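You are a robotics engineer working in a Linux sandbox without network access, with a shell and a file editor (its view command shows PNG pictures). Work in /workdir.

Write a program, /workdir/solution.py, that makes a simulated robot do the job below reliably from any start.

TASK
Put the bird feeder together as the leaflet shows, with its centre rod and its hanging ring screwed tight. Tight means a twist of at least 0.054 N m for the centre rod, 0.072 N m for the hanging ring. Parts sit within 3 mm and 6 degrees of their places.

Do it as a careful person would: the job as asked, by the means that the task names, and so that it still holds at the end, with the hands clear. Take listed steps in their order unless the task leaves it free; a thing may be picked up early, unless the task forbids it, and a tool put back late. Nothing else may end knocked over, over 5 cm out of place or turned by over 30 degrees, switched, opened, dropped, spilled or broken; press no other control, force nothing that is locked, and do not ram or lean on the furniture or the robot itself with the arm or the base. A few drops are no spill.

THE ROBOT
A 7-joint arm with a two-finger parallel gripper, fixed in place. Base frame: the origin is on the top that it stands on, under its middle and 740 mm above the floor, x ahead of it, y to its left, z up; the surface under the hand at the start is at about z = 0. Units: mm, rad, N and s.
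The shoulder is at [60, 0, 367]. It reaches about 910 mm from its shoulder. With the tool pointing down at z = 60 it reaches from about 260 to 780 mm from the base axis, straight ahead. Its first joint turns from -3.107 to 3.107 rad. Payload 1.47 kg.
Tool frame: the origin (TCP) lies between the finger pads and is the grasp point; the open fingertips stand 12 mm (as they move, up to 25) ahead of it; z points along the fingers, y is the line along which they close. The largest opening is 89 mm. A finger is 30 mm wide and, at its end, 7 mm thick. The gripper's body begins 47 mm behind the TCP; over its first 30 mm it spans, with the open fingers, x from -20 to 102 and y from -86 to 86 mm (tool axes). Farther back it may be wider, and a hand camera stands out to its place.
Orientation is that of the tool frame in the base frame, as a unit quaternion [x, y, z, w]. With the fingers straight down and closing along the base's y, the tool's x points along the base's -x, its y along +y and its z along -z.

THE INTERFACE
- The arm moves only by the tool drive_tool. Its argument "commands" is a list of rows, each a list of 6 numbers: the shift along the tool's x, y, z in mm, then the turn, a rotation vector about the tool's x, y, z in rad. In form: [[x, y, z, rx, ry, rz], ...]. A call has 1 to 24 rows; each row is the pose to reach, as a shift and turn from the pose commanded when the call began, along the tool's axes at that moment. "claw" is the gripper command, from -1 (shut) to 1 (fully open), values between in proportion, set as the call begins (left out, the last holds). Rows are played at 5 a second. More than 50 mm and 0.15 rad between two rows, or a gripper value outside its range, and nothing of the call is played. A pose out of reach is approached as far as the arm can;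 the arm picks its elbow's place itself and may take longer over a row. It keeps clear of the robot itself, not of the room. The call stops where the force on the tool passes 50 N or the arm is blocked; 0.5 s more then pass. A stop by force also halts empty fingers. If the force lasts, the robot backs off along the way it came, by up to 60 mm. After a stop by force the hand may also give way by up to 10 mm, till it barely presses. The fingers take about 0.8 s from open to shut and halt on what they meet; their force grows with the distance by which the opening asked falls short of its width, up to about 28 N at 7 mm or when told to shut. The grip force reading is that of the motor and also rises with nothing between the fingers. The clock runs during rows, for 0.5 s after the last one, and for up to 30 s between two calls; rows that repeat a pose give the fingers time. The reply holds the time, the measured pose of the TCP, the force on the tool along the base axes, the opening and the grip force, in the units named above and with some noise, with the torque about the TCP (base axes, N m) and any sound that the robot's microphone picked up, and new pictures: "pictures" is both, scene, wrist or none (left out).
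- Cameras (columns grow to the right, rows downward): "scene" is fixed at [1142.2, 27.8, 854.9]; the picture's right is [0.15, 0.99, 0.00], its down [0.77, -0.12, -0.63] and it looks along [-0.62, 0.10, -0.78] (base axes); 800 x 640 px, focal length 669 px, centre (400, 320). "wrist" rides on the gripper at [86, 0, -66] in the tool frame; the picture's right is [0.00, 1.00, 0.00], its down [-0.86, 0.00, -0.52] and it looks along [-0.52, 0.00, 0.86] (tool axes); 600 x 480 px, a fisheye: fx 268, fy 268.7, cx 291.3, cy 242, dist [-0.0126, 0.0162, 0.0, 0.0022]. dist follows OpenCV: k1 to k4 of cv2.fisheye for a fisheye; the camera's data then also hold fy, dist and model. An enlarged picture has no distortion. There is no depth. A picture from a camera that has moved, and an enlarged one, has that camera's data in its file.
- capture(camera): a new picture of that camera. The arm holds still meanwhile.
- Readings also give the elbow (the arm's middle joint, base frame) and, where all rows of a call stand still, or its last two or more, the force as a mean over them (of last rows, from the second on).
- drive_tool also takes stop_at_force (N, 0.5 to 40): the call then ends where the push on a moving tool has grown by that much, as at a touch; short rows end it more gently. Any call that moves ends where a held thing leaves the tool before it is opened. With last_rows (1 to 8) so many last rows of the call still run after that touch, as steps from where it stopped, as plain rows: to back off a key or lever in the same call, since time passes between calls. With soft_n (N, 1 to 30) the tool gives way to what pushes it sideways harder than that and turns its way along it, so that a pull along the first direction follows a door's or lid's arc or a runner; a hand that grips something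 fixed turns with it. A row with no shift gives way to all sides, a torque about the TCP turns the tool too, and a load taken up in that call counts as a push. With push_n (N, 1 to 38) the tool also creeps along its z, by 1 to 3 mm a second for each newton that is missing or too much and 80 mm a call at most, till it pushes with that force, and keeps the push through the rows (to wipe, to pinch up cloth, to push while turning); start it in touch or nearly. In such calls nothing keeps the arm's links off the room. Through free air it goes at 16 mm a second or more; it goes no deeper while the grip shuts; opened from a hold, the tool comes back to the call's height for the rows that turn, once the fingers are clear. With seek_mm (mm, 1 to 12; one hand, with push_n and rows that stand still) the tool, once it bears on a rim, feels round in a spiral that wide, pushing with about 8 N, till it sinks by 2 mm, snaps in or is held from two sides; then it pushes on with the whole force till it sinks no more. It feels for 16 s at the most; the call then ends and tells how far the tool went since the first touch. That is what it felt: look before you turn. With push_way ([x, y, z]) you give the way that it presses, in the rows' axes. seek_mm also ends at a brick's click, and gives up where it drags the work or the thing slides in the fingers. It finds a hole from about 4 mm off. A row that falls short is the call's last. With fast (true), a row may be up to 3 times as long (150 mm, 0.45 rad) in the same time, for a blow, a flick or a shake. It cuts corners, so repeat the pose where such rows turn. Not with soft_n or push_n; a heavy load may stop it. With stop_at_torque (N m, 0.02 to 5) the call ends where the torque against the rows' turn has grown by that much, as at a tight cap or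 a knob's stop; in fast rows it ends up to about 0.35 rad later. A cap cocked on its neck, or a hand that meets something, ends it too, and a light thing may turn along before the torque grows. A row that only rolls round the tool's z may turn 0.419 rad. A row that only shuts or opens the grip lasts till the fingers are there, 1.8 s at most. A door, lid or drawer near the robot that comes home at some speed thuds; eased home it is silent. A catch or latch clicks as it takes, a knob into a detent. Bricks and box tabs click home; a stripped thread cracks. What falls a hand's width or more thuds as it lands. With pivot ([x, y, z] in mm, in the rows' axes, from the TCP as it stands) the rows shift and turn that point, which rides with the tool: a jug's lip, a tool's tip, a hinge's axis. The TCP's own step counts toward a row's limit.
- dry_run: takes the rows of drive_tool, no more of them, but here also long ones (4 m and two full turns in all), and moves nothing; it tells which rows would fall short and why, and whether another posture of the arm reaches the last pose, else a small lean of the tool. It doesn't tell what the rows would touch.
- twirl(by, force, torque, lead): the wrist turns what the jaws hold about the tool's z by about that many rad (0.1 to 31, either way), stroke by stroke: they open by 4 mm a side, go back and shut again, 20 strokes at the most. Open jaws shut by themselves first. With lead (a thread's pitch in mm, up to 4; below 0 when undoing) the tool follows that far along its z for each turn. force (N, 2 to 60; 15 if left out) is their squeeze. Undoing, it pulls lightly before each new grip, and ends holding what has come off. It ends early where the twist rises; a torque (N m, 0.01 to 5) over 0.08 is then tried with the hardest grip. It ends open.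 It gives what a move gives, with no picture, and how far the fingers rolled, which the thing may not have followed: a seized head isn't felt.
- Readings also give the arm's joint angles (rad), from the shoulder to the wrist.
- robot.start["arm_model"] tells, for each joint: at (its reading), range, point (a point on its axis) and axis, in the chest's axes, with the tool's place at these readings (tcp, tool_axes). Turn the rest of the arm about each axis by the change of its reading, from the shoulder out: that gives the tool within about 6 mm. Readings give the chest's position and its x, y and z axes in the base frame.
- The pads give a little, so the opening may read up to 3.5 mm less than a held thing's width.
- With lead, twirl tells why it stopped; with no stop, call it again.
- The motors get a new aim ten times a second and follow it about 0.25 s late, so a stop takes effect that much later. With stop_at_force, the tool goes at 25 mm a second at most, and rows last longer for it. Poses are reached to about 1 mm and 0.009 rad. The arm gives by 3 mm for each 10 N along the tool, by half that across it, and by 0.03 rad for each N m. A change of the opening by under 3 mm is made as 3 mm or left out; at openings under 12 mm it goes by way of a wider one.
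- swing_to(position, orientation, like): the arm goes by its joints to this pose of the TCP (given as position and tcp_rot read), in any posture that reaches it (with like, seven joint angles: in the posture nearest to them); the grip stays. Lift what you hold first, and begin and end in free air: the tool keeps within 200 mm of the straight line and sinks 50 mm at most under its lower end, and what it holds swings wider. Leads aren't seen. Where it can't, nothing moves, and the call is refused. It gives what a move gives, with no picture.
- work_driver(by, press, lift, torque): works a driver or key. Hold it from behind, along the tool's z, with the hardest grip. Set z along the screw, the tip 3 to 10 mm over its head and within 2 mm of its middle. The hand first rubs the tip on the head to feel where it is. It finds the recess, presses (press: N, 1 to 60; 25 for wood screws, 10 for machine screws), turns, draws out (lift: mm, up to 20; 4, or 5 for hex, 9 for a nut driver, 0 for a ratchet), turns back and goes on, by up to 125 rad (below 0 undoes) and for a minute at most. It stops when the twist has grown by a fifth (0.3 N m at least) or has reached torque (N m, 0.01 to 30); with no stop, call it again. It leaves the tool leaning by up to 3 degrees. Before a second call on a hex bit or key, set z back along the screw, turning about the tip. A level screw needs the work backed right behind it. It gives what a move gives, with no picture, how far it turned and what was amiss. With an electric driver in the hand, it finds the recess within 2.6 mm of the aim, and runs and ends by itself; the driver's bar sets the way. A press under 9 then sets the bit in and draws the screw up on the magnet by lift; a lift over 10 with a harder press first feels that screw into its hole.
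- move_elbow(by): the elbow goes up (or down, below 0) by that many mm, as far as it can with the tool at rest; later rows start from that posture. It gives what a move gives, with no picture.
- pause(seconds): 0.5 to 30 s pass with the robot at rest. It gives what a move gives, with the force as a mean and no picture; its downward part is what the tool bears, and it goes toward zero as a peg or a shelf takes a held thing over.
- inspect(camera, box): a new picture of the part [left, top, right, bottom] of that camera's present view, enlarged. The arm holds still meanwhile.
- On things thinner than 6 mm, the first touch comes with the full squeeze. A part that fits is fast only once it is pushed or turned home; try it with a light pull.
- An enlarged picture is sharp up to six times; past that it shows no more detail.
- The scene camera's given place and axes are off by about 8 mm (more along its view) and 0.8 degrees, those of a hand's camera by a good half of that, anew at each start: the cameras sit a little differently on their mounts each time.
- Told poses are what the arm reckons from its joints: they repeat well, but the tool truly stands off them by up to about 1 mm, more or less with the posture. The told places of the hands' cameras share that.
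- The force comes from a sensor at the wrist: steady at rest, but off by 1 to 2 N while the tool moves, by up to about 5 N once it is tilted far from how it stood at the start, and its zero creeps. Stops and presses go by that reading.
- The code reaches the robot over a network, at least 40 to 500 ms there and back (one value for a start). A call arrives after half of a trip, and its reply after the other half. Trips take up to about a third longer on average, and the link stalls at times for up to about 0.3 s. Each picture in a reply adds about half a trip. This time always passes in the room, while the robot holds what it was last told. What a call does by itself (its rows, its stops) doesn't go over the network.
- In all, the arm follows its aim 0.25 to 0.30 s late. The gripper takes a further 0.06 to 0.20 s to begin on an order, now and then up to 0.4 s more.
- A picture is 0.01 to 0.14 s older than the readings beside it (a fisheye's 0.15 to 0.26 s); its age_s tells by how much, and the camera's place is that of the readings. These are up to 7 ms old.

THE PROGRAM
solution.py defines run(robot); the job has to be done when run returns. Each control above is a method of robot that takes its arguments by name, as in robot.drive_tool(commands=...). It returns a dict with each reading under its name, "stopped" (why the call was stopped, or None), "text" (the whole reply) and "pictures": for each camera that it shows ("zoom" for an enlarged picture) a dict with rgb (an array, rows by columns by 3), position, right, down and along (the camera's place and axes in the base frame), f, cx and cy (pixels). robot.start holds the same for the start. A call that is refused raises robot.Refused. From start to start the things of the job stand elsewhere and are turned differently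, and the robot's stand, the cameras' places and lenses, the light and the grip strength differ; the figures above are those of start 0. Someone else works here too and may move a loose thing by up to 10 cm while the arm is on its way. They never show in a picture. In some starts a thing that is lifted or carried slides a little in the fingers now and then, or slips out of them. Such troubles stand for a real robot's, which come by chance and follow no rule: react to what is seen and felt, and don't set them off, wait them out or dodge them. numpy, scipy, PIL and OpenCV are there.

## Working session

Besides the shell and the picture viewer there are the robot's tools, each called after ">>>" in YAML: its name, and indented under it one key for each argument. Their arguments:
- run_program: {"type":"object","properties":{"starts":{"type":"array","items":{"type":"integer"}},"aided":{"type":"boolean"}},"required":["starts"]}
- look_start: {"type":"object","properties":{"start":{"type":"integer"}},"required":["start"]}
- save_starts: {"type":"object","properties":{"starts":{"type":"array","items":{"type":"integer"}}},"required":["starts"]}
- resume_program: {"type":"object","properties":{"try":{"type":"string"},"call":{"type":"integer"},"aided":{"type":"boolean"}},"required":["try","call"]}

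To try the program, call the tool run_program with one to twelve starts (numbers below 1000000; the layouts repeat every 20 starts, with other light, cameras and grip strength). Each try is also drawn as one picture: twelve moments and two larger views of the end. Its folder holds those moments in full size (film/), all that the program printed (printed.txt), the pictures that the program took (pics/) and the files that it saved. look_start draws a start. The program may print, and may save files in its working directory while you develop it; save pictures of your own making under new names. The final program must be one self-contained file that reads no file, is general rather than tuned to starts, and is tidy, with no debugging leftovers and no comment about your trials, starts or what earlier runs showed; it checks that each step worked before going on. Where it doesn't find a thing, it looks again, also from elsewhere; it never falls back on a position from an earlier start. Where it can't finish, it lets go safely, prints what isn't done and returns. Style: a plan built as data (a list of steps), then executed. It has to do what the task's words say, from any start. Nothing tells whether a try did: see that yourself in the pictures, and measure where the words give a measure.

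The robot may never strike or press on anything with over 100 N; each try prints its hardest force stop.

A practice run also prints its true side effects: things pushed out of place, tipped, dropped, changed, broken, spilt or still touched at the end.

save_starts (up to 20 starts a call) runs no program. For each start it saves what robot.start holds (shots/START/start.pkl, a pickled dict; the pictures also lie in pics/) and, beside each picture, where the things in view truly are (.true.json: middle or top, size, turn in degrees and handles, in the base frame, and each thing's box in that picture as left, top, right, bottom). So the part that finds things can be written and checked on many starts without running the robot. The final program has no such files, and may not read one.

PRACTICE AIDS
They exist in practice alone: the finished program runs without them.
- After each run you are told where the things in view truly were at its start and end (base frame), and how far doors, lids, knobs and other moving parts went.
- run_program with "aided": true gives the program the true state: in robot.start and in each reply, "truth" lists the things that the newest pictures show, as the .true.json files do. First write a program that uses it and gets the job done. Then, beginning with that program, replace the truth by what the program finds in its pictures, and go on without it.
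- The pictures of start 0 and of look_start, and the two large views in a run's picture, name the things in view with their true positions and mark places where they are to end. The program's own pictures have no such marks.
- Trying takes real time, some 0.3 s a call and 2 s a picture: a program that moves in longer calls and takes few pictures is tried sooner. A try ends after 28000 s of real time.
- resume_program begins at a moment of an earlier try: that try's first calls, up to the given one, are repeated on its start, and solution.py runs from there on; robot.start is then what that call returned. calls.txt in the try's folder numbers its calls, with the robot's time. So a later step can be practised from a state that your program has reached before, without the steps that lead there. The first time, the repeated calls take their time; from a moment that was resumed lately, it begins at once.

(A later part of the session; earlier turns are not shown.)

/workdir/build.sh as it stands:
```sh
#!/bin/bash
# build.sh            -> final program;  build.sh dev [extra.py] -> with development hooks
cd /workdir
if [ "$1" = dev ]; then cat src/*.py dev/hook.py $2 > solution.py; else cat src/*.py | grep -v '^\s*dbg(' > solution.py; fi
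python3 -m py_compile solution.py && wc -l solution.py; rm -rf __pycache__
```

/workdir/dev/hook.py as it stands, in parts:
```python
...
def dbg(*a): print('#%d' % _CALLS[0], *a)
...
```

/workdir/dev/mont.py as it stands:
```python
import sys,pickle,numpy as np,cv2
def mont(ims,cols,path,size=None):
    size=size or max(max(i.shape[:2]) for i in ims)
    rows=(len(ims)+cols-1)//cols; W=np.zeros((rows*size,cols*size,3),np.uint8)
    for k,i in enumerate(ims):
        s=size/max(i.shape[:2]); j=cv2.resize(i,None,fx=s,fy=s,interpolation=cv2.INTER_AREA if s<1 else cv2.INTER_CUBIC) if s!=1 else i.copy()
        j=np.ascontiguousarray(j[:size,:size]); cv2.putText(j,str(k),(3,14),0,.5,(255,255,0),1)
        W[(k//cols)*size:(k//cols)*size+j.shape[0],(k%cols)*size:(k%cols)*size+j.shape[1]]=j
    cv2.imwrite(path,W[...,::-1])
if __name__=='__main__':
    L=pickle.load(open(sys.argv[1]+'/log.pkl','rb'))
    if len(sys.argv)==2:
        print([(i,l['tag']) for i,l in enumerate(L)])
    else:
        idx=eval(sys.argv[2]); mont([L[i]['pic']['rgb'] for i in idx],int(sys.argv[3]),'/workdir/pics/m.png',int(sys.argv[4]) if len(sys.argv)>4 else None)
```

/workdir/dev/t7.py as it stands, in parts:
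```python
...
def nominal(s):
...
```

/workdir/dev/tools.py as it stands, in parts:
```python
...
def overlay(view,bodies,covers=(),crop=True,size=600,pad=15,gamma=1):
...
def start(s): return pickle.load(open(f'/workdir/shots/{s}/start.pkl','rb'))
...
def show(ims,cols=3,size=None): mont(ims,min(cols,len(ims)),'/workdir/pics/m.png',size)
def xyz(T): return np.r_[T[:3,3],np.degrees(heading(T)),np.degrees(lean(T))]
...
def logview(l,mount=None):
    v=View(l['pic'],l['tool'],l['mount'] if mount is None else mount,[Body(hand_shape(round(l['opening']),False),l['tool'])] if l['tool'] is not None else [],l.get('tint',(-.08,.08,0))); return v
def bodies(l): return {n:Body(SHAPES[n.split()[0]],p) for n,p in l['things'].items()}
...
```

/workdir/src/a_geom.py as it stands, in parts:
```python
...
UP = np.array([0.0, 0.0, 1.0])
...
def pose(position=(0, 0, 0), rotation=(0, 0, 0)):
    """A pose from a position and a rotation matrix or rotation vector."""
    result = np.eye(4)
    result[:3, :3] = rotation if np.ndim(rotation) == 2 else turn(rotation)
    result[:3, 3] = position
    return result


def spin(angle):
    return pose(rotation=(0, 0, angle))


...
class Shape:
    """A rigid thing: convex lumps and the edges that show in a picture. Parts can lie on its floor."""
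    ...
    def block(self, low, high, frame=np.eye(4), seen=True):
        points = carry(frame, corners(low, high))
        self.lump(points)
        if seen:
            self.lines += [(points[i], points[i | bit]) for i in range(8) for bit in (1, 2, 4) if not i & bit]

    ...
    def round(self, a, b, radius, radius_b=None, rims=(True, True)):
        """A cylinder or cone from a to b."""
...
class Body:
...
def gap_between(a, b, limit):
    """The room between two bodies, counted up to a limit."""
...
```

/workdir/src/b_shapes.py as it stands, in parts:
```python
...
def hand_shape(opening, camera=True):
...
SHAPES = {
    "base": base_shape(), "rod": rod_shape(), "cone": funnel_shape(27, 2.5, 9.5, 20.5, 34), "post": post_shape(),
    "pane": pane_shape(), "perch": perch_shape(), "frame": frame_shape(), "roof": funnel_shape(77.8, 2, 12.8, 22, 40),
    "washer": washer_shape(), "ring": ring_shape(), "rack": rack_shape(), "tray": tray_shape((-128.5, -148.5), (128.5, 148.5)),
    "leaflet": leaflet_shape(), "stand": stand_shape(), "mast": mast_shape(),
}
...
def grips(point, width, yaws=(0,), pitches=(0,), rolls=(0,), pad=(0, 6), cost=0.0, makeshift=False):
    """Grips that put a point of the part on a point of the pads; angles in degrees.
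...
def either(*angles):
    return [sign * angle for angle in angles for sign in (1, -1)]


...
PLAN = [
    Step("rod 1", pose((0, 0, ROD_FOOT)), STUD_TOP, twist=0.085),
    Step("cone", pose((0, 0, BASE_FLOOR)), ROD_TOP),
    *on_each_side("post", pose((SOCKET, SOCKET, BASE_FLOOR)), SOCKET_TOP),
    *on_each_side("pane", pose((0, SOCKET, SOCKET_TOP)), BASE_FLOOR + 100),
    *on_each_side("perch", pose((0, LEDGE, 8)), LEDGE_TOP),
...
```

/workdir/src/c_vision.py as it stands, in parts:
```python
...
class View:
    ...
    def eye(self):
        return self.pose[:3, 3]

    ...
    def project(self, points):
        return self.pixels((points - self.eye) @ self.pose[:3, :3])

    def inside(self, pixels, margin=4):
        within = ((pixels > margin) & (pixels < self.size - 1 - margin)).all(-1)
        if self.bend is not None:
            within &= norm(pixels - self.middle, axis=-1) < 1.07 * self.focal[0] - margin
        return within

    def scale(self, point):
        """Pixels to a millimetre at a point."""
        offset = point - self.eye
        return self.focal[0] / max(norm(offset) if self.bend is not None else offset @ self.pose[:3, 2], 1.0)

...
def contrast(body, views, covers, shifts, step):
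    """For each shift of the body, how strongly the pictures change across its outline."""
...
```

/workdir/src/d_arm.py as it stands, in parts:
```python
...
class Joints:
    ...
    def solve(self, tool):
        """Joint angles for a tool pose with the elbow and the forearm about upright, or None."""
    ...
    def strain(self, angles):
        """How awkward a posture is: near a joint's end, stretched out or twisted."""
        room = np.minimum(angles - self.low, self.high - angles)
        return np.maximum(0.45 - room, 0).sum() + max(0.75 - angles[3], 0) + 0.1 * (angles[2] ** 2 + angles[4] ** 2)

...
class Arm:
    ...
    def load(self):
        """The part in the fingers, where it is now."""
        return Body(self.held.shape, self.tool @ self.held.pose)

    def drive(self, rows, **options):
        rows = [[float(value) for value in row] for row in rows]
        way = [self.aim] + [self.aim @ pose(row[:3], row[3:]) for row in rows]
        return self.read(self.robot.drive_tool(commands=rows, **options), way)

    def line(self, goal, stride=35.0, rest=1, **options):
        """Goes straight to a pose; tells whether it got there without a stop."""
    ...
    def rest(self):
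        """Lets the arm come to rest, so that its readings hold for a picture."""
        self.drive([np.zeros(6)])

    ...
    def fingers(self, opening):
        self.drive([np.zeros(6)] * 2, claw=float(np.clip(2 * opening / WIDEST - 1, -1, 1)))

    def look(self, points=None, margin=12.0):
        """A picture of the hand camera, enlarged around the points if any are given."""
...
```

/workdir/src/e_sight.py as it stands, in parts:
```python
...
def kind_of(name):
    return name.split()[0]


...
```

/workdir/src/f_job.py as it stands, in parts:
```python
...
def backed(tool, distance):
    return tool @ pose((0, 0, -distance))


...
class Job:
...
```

View /workdir/pics/m.png

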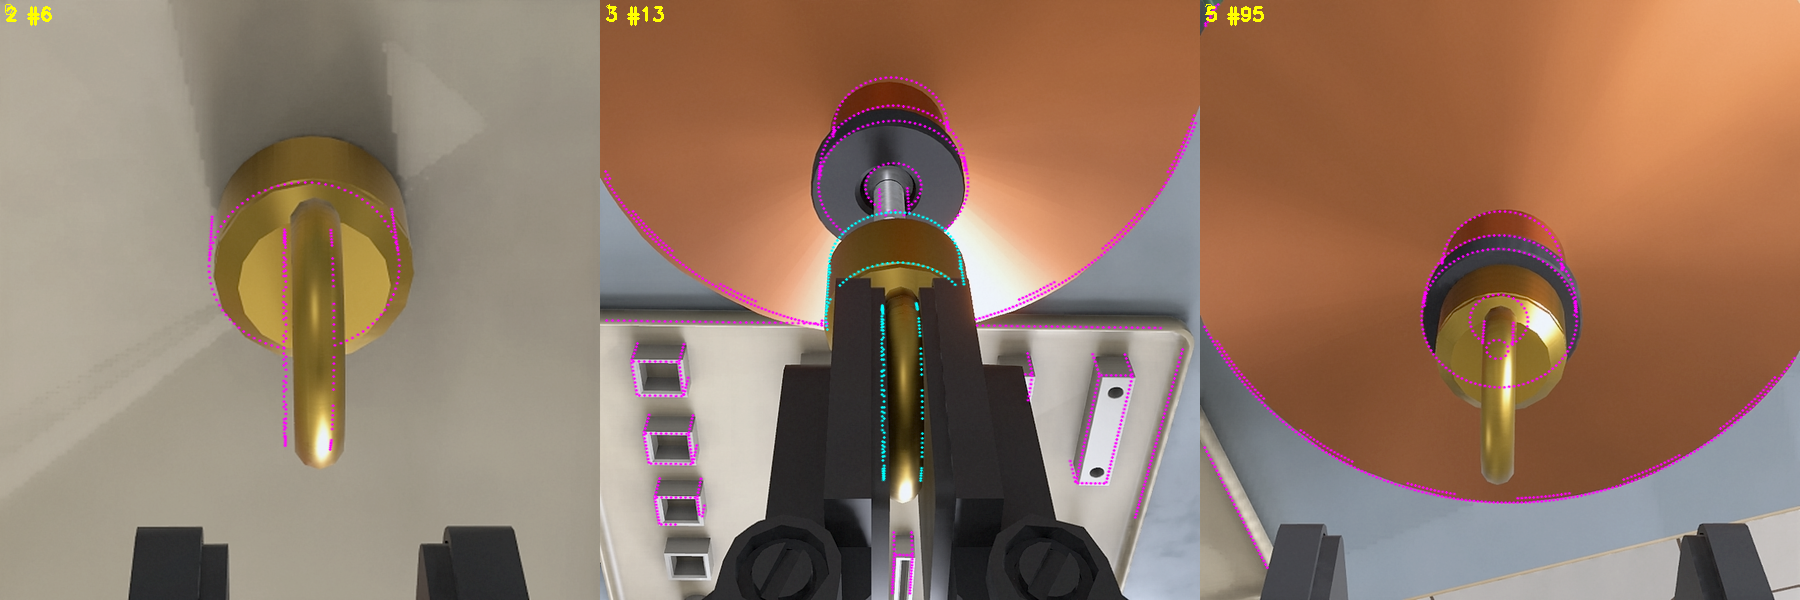

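```bash
cd /workdir
cat > dev/x2.py <<'E'
def dev_main(robot):
    st = _pk.load(open('/workdir/runs/015_start0/state_ring.pkl', 'rb')); robot.start.setdefault('pictures', {})['wrist'] = st['wrist']
    job = Job(robot); job.things.update({n: Body(SHAPES[kind_of(n)], p) for n, p in st['things'].items()}); arm = job.arm; arm.mount = st['mount']
    def tr(names): 
        for t in _STATE.get('truth') or []:
            if t['name'] in names: print('   ', t['name'], t['centre'], t['size'], t['yaw'], t['foot_top_z'])
    arm.rest(); arm.look(job.things['washer'].centre + 30 * UP, 8); tr(('hanging ring', 'feeder base', 'centre rod'))
    arm.drive(np.outer(np.minimum(np.arange(1, 10) / 8, 1), [0, 0, 0, 0, 0, -np.pi]))
    arm.line(backed(arm.aim, -60)); arm.rest(); dbg('open', arm.moment); arm.fingers(0); dbg('shut', arm.moment)
    for k in range(22):
        arm.drive([[0, 0, 0, 0, 0, 0.05], [0, 0, 0, 0, 0, 0.1]] + [[0, 0, 0, 0, 0, 0.1]] * 2); m = [arm.moment[2]]
        for _ in range(2): arm.rest(); m.append(arm.moment[2])
        dbg('more', k, m, arm.angles[6], arm.opening)
        if k % 5 == 4: arm.look(job.things['washer'].centre + 30 * UP, 8); tr(('hanging ring', 'feeder base', 'centre rod'))
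        if abs(arm.moment[2]) > 0.3: break
    arm.fingers(40); dbg('open', arm.moment); arm.fingers(0); dbg('shut', arm.moment)
    for k in range(10):
        arm.drive([[0, 0, 0, 0, 0, -0.05]] * 3); m = [arm.moment[2]]
        arm.rest(); m.append(arm.moment[2])
        dbg('undo', k, m, arm.angles[6])
    arm.look(job.things['washer'].centre + 30 * UP, 8); tr(('hanging ring', 'feeder base', 'centre rod'))
E
./build.sh dev "dev/x2.py"
```

```text
1642 solution.py
```

>>> resume_program:
  try: "015_start0"
  call: 620
  aided: true

```text
start 0: the program ran to its end; ended at 1280 s after 99 calls; force stops 0; side effects: bf ring is still touched; picture: runs/016_start0/film.png
truly, at the start (base frame, mm): feeder base middle [503.0, 42.0, 13.0], turned 139.0 degrees; seed cone middle [729.0, -30.0, 21.0], turned 133.0 degrees; grooved post middle [431.0, 255.0, 54.0], turned 135.0 degrees; clear pane middle [160.0, 221.0, 44.0], turned 135.0 degrees; perch middle [258.0, 124.0, 25.0], turned 135.0 degrees; grooved post middle [397.0, 289.0, 54.0], turned 135.0 degrees; clear pane middle [194.0, 255.0, 44.0], turned 135.0 degrees; perch middle [291.0, 157.0, 25.0], turned 135.0 degrees; grooved post middle [363.0, 323.0, 54.0], turned 135.0 degrees; clear pane middle [227.0, 288.0, 44.0], turned 135.0 degrees; perch middle [325.0, 190.0, 25.0], turned 135.0 degrees; grooved post middle [329.0, 356.0, 54.0], turned 135.0 degrees; clear pane middle [260.0, 321.0, 44.0], turned 135.0 degrees; perch middle [358.0, 224.0, 25.0], turned 135.0 degrees; top frame middle [815.0, -130.0, 16.0], turned 133.0 degrees; copper roof middle [640.0, -154.0, 24.0], turned 133.0 degrees
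truly, at the end (base frame, mm): feeder base middle [502.0, 44.0, 13.0], turned 126.0 degrees; grooved post middle [557.0, 35.0, 58.0], turned 126.0 degrees; clear pane middle [525.0, 12.0, 66.0], turned 36.0 degrees; perch middle [550.0, -23.0, 29.0], turned 36.0 degrees; grooved post middle [511.0, 100.0, 58.0], turned 126.0 degrees; perch middle [434.0, -5.0, 29.0], turned -54.0 degrees; perch middle [453.0, 112.0, 29.0], turned -144.0 degrees; grooved post middle [493.0, -12.0, 58.0], turned 36.0 degrees; clear pane middle [534.0, 67.0, 66.0], turned -54.0 degrees; perch middle [569.0, 92.0, 29.0], turned 126.0 degrees; copper roof middle [501.0, 44.0, 136.0], turned 147.0 degrees; rain washer middle [502.0, 44.0, 159.0], turned 130.0 degrees; hanging ring middle [502.0, 44.0, 185.0], turned -72.0 degrees; feeder leaflet middle [348.0, -225.0, 133.0], turned 143.0 degrees; roof tray middle [711.0, -143.0, 6.0], turned 133.0 degrees; pane tray middle [291.0, 253.0, 15.0], turned 135.0 degrees
.float64(0.09)] 0.672 5.6
    feeder base [502.0, 44.0, 13.0] [182.0, 182.0, 26.0] 135.0 [0.0, 26.0]
    centre rod [502.0, 44.0, 94.0] [10.0, 10.0, 160.0] 82.0 [14.0, 174.0]
    hanging ring [502.0, 44.0, 185.0] [32.0, 24.0, 44.0] -31.0 [163.0, 207.0]
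#41 more 10 [np.float64(0.12), np.float64(0.1), np.float64(0.08)] 0.77 5.6
#44 more 11 [np.float64(0.15), np.float64(0.12), np.float64(0.18)] 0.874 5.6
#47 more 12 [np.float64(0.1), np.float64(0.11), np.float64(0.09)] 0.981 5.6
#50 more 13 [np.float64(0.18), np.float64(0.17), np.float64(0.15)] 1.08 5.6
#53 more 14 [np.float64(0.22), np.float64(0.19), np.float64(0.17)] 1.176 5.6
    feeder base [502.0, 45.0, 13.0] [182.0, 182.0, 26.0] 133.0 [0.0, 26.0]
    centre rod [502.0, 45.0, 94.0] [10.0, 10.0, 160.0] 80.0 [14.0, 174.0]
    hanging ring [502.0, 45.0, 185.0] [32.0, 24.0, 44.0] -59.0 [163.0, 207.0]
#57 more 15 [np.float64(0.19), np.float64(0.15), np.float64(0.14)] 1.271 5.6
#60 more 16 [np.float64(0.24), np.float64(0.19), np.float64(0.18)] 1.377 5.6
#63 more 17 [np.float64(0.27), np.float64(0.23), np.float64(0.2)] 1.48 5.6
#66 more 18 [np.float64(0.29), np.float64(0.23), np.float64(0.21)] 1.58 5.6
#69 more 19 [np.float64(0.3), np.float64(0.26), np.float64(0.22)] 1.679 5.9
    feeder base [501.0, 44.0, 13.0] [182.0, 182.0, 26.0] 130.0 [0.0, 26.0]
    centre rod [501.0, 44.0, 94.0] [10.0, 10.0, 160.0] 77.0 [14.0, 174.0]
    hanging ring [501.0, 44.0, 185.0] [32.0, 24.0, 44.0] -88.0 [163.0, 207.0]
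#73 more 20 [np.float64(0.29), np.float64(0.26), np.float64(0.25)] 1.777 5.9
#76 more 21 [np.float64(0.24), np.float64(0.22), np.float64(0.2)] 1.88 5.9
#77 open [ 0.14 -0.04  0.  ]
#78 shut [0.16 0.16 0.14]
#80 undo 0 [np.float64(-0.27), np.float64(-0.2)] 1.841
#82 undo 1 [np.float64(-0.27), np.float64(-0.23)] 1.796
#84 undo 2 [np.float64(-0.28), np.float64(-0.24)] 1.744
#86 undo 3 [np.float64(-0.27), np.float64(-0.24)] 1.693
#88 undo 4 [np.float64(-0.27), np.float64(-0.22)] 1.641
#90 undo 5 [np.float64(-0.26), np.float64(-0.21)] 1.592
#92 undo 6 [np.float64(-0.26), np.float64(-0.24)] 1.539
#94 undo 7 [np.float64(-0.21), np.float64(-0.19)] 1.492
#96 undo 8 [np.float64(-0.24), np.float64(-0.2)] 1.442
#98 undo 9 [np.float64(-0.23), np.float64(-0.19)] 1.389
    feeder base [502.0, 44.0, 13.0] [182.0, 182.0, 26.0] 126.0 [0.0, 26.0]
    centre rod [502.0, 44.0, 94.0] [10.0, 10.0, 160.0] 73.0 [14.0, 174.0]
    hanging ring [502.0, 44.0, 185.0] [32.0, 24.0, 44.0] -72.0 [163.0, 207.0]
calls 99 pictures 7 real 604 s cpu 2 s
```

```bash
cd /workdir; cut -c1-175 runs/016_start0/printed.txt | sed 's/np.float64//g' | head -19;  grep  "heard" runs/016_start0/calls.log | sed 's/ .*heard/ heard/' | cut -c1-60; sed -n 40,43p runs/016_start0/calls.log | cut -c1-260
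```

```text
    feeder base [503.0, 44.0, 13.0] [182.0, 182.0, 26.0] 136.0 [0.0, 26.0]
    centre rod [503.0, 44.0, 94.0] [10.0, 10.0, 160.0] 83.0 [14.0, 174.0]
    hanging ring [503.0, 44.0, 185.0] [32.0, 24.0, 44.0] 26.0 [163.0, 207.0]
#5 open [ 0.11 -0.04 -0.01]
#6 shut [0.36 0.1  0.01]
#9 more 0 [(0.04), (0.04), (0.04)] -0.215 5.9
#12 more 1 [(0.06), (0.05), (0.05)] -0.115 5.9
#15 more 2 [(0.06), (0.06), (0.05)] -0.028 5.9
#18 more 3 [(0.09), (0.07), (0.05)] 0.084 5.9
#21 more 4 [(0.08), (0.06), (0.05)] 0.176 5.6
    feeder base [502.0, 44.0, 13.0] [182.0, 182.0, 26.0] 136.0 [0.0, 27.0]
    centre rod [502.0, 44.0, 95.0] [10.0, 10.0, 160.0] 82.0 [14.0, 175.0]
    hanging ring [502.0, 44.0, 185.0] [32.0, 24.0, 44.0] -3.0 [163.0, 207.0]
#25 more 5 [(0.08), (0.07), (0.06)] 0.272 5.6
#28 more 6 [(0.1), (0.08), (0.08)] 0.374 5.6
#31 more 7 [(0.11), (0.09), (0.09)] 0.473 5.6
#34 more 8 [(0.11), (0.1), (0.09)] 0.572 5.6
#37 more 9 [(0.12), (0.11), (0.09)] 0.672 5.6
    feeder base [502.0, 44.0, 13.0] [182.0, 182.0, 26.0] 135.0 [0.0, 26.0]
40 drive_tool {} 1 [0. 0. 0. 0. 0. 0.] -> 1204.7 [501.5, 44.2, 209.2] f [-2.9, -2.0, 1.0] m [0.29, 0.13, 0.1] gap 5.6 q [ 0.24  0.08 -0.13  2.33 -0.03  0.72  0.77] ['mean force: [-2.72, -2.06, 1.06]'] 5.7s
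41 drive_tool {} 1 [0. 0. 0. 0. 0. 0.] -> 1205.8 [501.5, 44.2, 209.2] f [-2.8, -2.0, 0.8] m [0.3, 0.15, 0.08] gap 5.6 q [ 0.24  0.08 -0.13  2.33 -0.03  0.72  0.77] ['mean force: [-2.83, -1.98, 1.03]'] 5.9s
42 drive_tool {} 4 [0.  0.  0.  0.  0.  0.1] -> 1207.5 [501.3, 44.2, 209.2] f [-3.4, -2.0, 1.4] m [0.21, 0.13, 0.15] gap 5.6 q [ 0.24  0.08 -0.13  2.33 -0.03  0.72  0.87] ['mean force: [-3.39, -1.97, 1.48]'] 9.4s
43 drive_tool {} 1 [0. 0. 0. 0. 0. 0.] -> 1208.6 [501.3, 44.3, 209.2] f [-3.5, -1.9, 1.4] m [0.21, 0.12, 0.12] gap 5.6 q [ 0.24  0.08 -0.13  2.33 -0.03  0.72  0.87] ['mean force: [-3.47, -1.89, 1.47]'] 5.6s
```

```bash
cd /workdir
cat > dev/t8.py <<'E'
from t7 import *
job=nominal(0); pl=job.planner; sp=job.space; th=job.things
for st in PLAN[:9]: th[st.name].pose=th['base'].pose@st.seat
name='pane 4'
for g in grips((0,0,72),3,pitches=either(20,28,33,40,48),pad=(4,7))+grips((10,0,73),3,pitches=(-20,-28,-33,20,28,33),pad=(4,7)):
    out=[]
    for part in (th[name].pose,th['base'].pose@PLAN[9].seat):
      for a in (0,np.pi):
        tool=part@spin(a)@g.tool
        gaps={n:gap_between(Body(hand_shape(13),tool),b,9) for n,b in th.items() if n!=name}
        n=min(gaps,key=gaps.get); q=sp.joints.solve(tool)
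        out.append('%s %.0f %s'%(n,gaps[n],'-' if q is None else 'q7 %.1f s%.1f'%(q[6],sp.joints.strain(q))))
    print(xyz(g.tool)[[0,2,4]].round(),' | '.join(out))
E
cd dev; timeout 200 python3 t8.py
```

```text
[ -2.  90. 160.] stand -7 q7 -2.5 s0.5 | stand -7 q7 2.7 s0.4 | rod 1 -7 q7 -1.7 s0.1 | rod 1 -7 q7 2.7 s0.2
[  2.  90. 160.] stand -7 q7 -0.5 s0.3 | stand -7 q7 0.7 s0.5 | rod 1 -7 q7 -0.4 s0.0 | rod 1 -7 q7 1.4 s0.1
[ -5.  89. 152.] stand -7 q7 -2.7 s0.6 | stand -7 q7 2.8 s0.4 | rod 1 -1 q7 -2.2 s0.2 | rod 1 -1 q7 2.8 s0.2
[  5.  89. 152.] stand -7 q7 -0.4 s0.2 | stand -7 q7 0.5 s0.5 | rod 1 -1 q7 -0.4 s0.0 | rod 1 -1 q7 0.9 s0.2
[ -6.  89. 147.] stand -7 q7 -2.8 s0.7 | stand -7 q7 2.8 s0.4 | rod 1 2 q7 -2.4 s0.3 | rod 1 2 q7 2.8 s0.3
[  6.  89. 147.] stand -7 q7 -0.3 s0.1 | stand -7 q7 0.4 s0.5 | rod 1 2 q7 -0.4 s0.0 | rod 1 2 q7 0.7 s0.3
[ -8.  88. 140.] stand -7 q7 -2.9 s0.8 | stand -7 q7 2.9 s0.4 | post 1 6 q7 -2.6 s0.4 | post 4 6 q7 2.8 s0.3
[  8.  88. 140.] stand -7 q7 -0.3 s0.0 | stand -7 q7 0.2 s0.4 | post 4 6 q7 -0.3 s0.0 | post 1 6 q7 0.5 s0.3
[-10.  87. 132.] stand -6 - | stand -7 q7 2.9 s0.4 | post 1 3 q7 -2.8 s0.6 | post 4 3 q7 2.8 s0.3
[ 10.  87. 132.] stand -7 q7 -0.2 s0.0 | stand -6 q7 0.1 s0.3 | post 4 3 q7 -0.3 s0.0 | post 1 3 q7 0.4 s0.4
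[ 12.  91. 160.] stand -6 q7 -0.5 s0.2 | stand -3 q7 0.7 s0.5 | rod 1 2 q7 -0.4 s0.0 | rod 1 2 q7 1.4 s0.1
[ 15.  90. 152.] stand -6 q7 -0.4 s0.2 | stand -2 q7 0.5 s0.5 | post 4 3 q7 -0.4 s0.0 | post 1 3 q7 0.9 s0.2
[ 16.  90. 147.] stand -6 q7 -0.3 s0.1 | stand -2 q7 0.4 s0.5 | post 4 2 q7 -0.4 s0.0 | post 1 2 q7 0.7 s0.3
[  8.  91. 160.] stand -7 q7 -2.4 s0.5 | stand -3 q7 2.7 s0.4 | rod 1 -13 q7 -1.7 s0.1 | rod 1 -13 q7 2.7 s0.2
[  5.  90. 152.] stand -7 q7 -2.7 s0.6 | stand -4 q7 2.8 s0.5 | rod 1 -8 q7 -2.2 s0.2 | rod 1 -8 q7 2.8 s0.2
[  4.  90. 147.] stand -7 q7 -2.8 s0.7 | stand -5 q7 2.8 s0.5 | rod 1 -5 q7 -2.4 s0.3 | rod 1 -5 q7 2.8 s0.3
```

```bash
cd /workdir/dev; cat > t9.py <<'E'
from tools import *
ims=[]
sh=Shape(); sh.block((-155,-130,70),(147,222,102)); sh.round((0,0,0),(0,0,70),100)
B=Body(sh,np.eye(4))
L=load('012_start0'); M=load('011_start0'); N=load('010_start5')
c=[]
for run in (L,M,N):
  for i,l in enumerate(run['views']):
    v=logview(l); P=np.array([[147,222,102.],[147,-130,102]]); u=v.project(P)
    if v.inside(u).any() and ((P-v.eye)@v.pose[:3,2]>0)[v.inside(u)].all(): c.append((max(v.scale(p) for p,k in zip(P,v.inside(u)) if k),l))
c.sort(key=lambda x:-x[0]); print([round(x[0],1) for x in c])
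for s,l in c[:12:2]:
    ims.append(overlay(logview(l),[B],crop=False,gamma=.6))
show(ims)
E
timeout 200 python3 t9.py
```

```text
[np.float64(4.7), np.float64(2.8), np.float64(2.1), np.float64(2.0), np.float64(1.8), np.float64(1.7), np.float64(1.2), np.float64(1.1), np.float64(1.1), np.float64(1.1), np.float64(1.1), np.float64(1.1), np.float64(1.0), np.float64(1.0), np.float64(1.0), np.float64(1.0), np.float64(0.8), np.float64(0.8), np.float64(0.8), np.float64(0.7), np.float64(0.7), np.float64(0.6), np.float64(0.6), np.float64(0.6), np.float64(0.5), np.float64(0.4), np.float64(0.4), np.float64(0.4), np.float64(0.4), np.float64(0.4)]
```

View /workdir/pics/m.png

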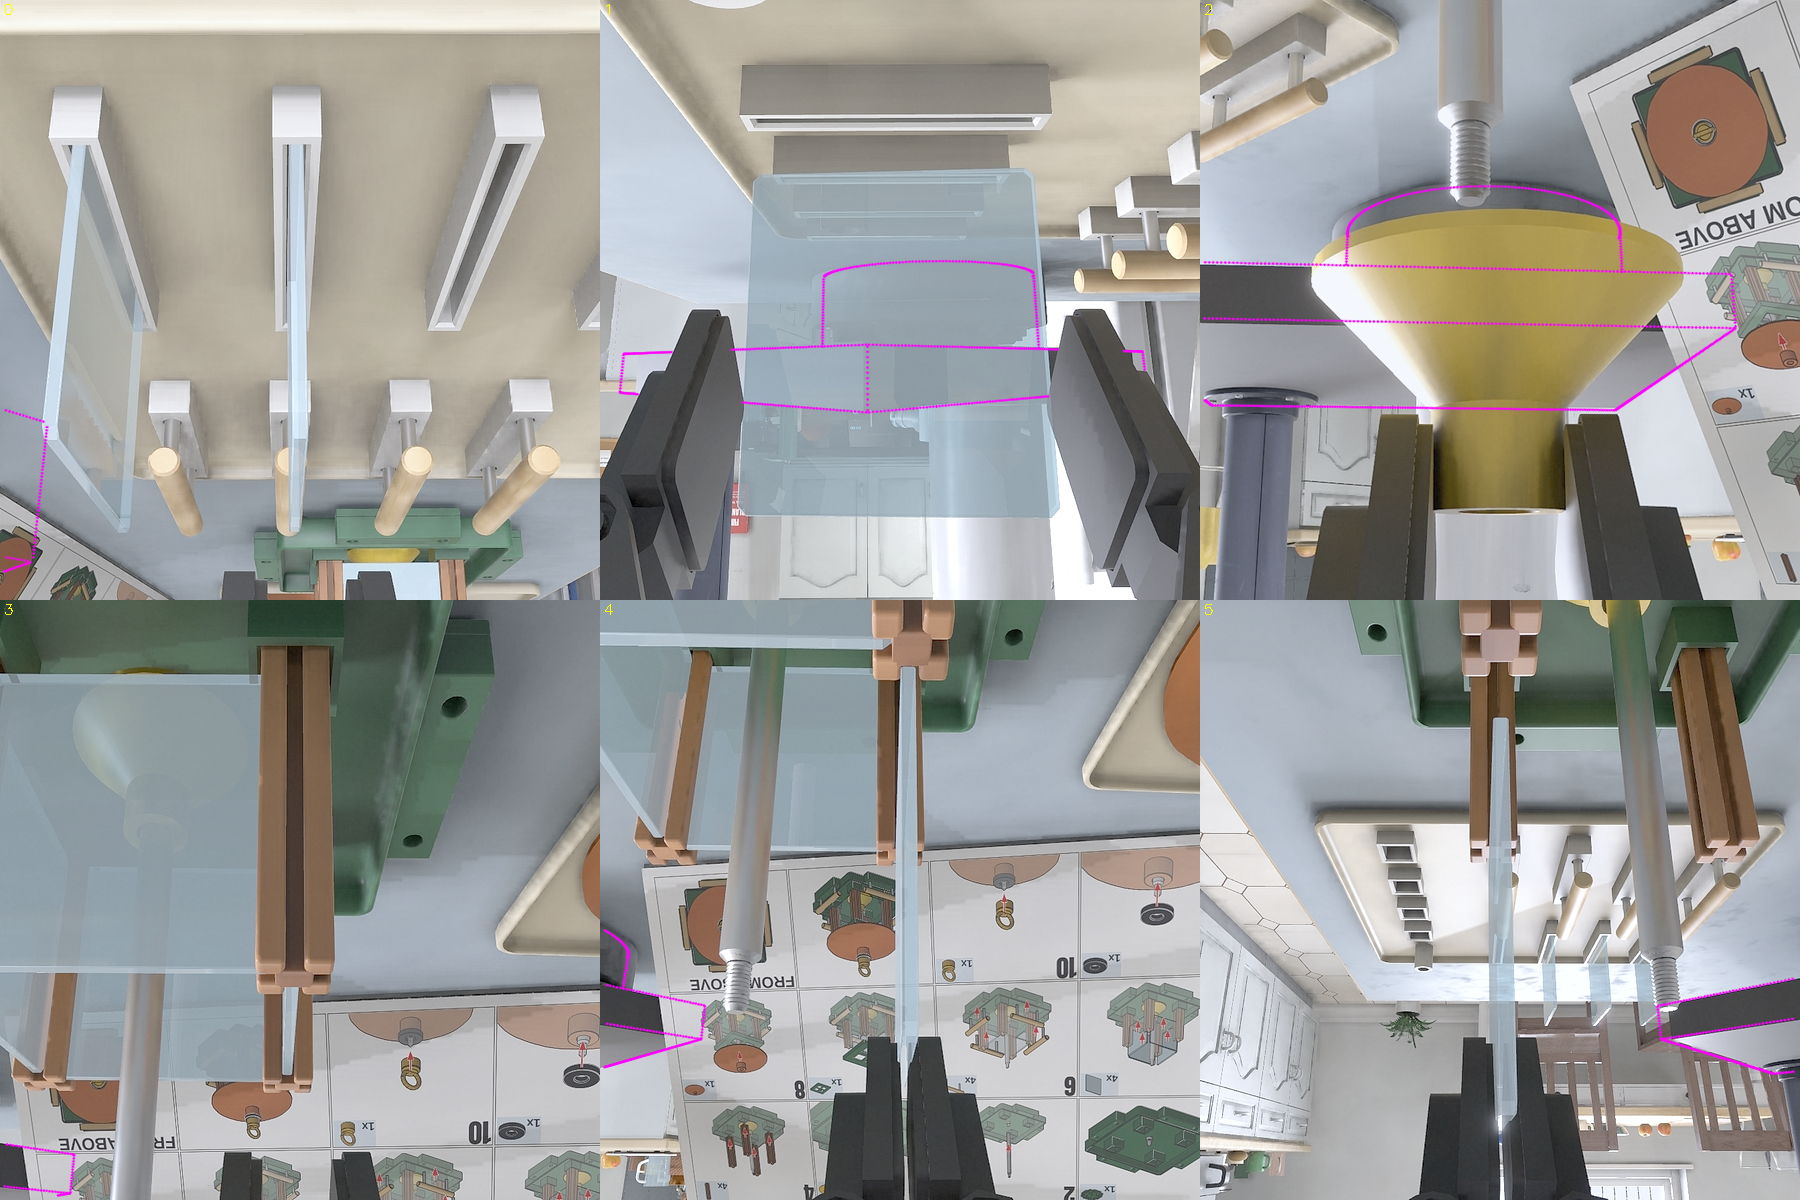

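```bash
cd /workdir/dev; cat > t9.py <<'E'
from tools import *
from scipy.optimize import minimize
c=[]
for r in ('012_start0','011_start0','010_start5','010_start1','010_start4'):
  for i,l in enumerate(load(r)['views']):
    if l['tool'] is None: continue
    v=logview(l); P=np.array([[130,205,102.],[130,-115,102]]); u=v.project(P); k=v.inside(u)&((P-v.eye)@v.pose[:3,2]>0)
    if k.any(): v.covers+=[b for n,b in bodies(l).items() if n not in('stand','mast')]; c.append(v)
print(len(c))
def body(p):
    sh=Shape(); sh.block((-155,p[0],p[1]),(p[2],p[3],p[4])); return Body(sh,np.eye(4))
def score(p,step):
    b=body(p); return -np.mean([contrast(b,[v],(),np.zeros((1,3)),step)[0] for v in c[::2]])
p=np.array([-125,70,135,210,102.])
for step,R in ((5,20),(3,6),(1.5,3)):
    for k in (2,3,0,1,4):
        ds=np.arange(-R,R+.1,step*.7); sc=[score(p+d*np.eye(5)[k],step) for d in ds]; p[k]+=ds[np.argmin(sc)]
    print(p,min(sc),flush=True)
b=body(p); show([overlay(v,[b],crop=False,gamma=.6,size=450) for v in c[1::max(1,len(c)//8)][:8]],4)
E
timeout 550 python3 t9.py
```

```text
31
[-127.5   67.5  139.5  218.   103. ] -0.621127782392525
[-129.3   67.8  137.7  216.2  101.2] -0.6396407120549524
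[-131.25   67.95  136.8   216.35  101.35] -0.6182386812161627
```

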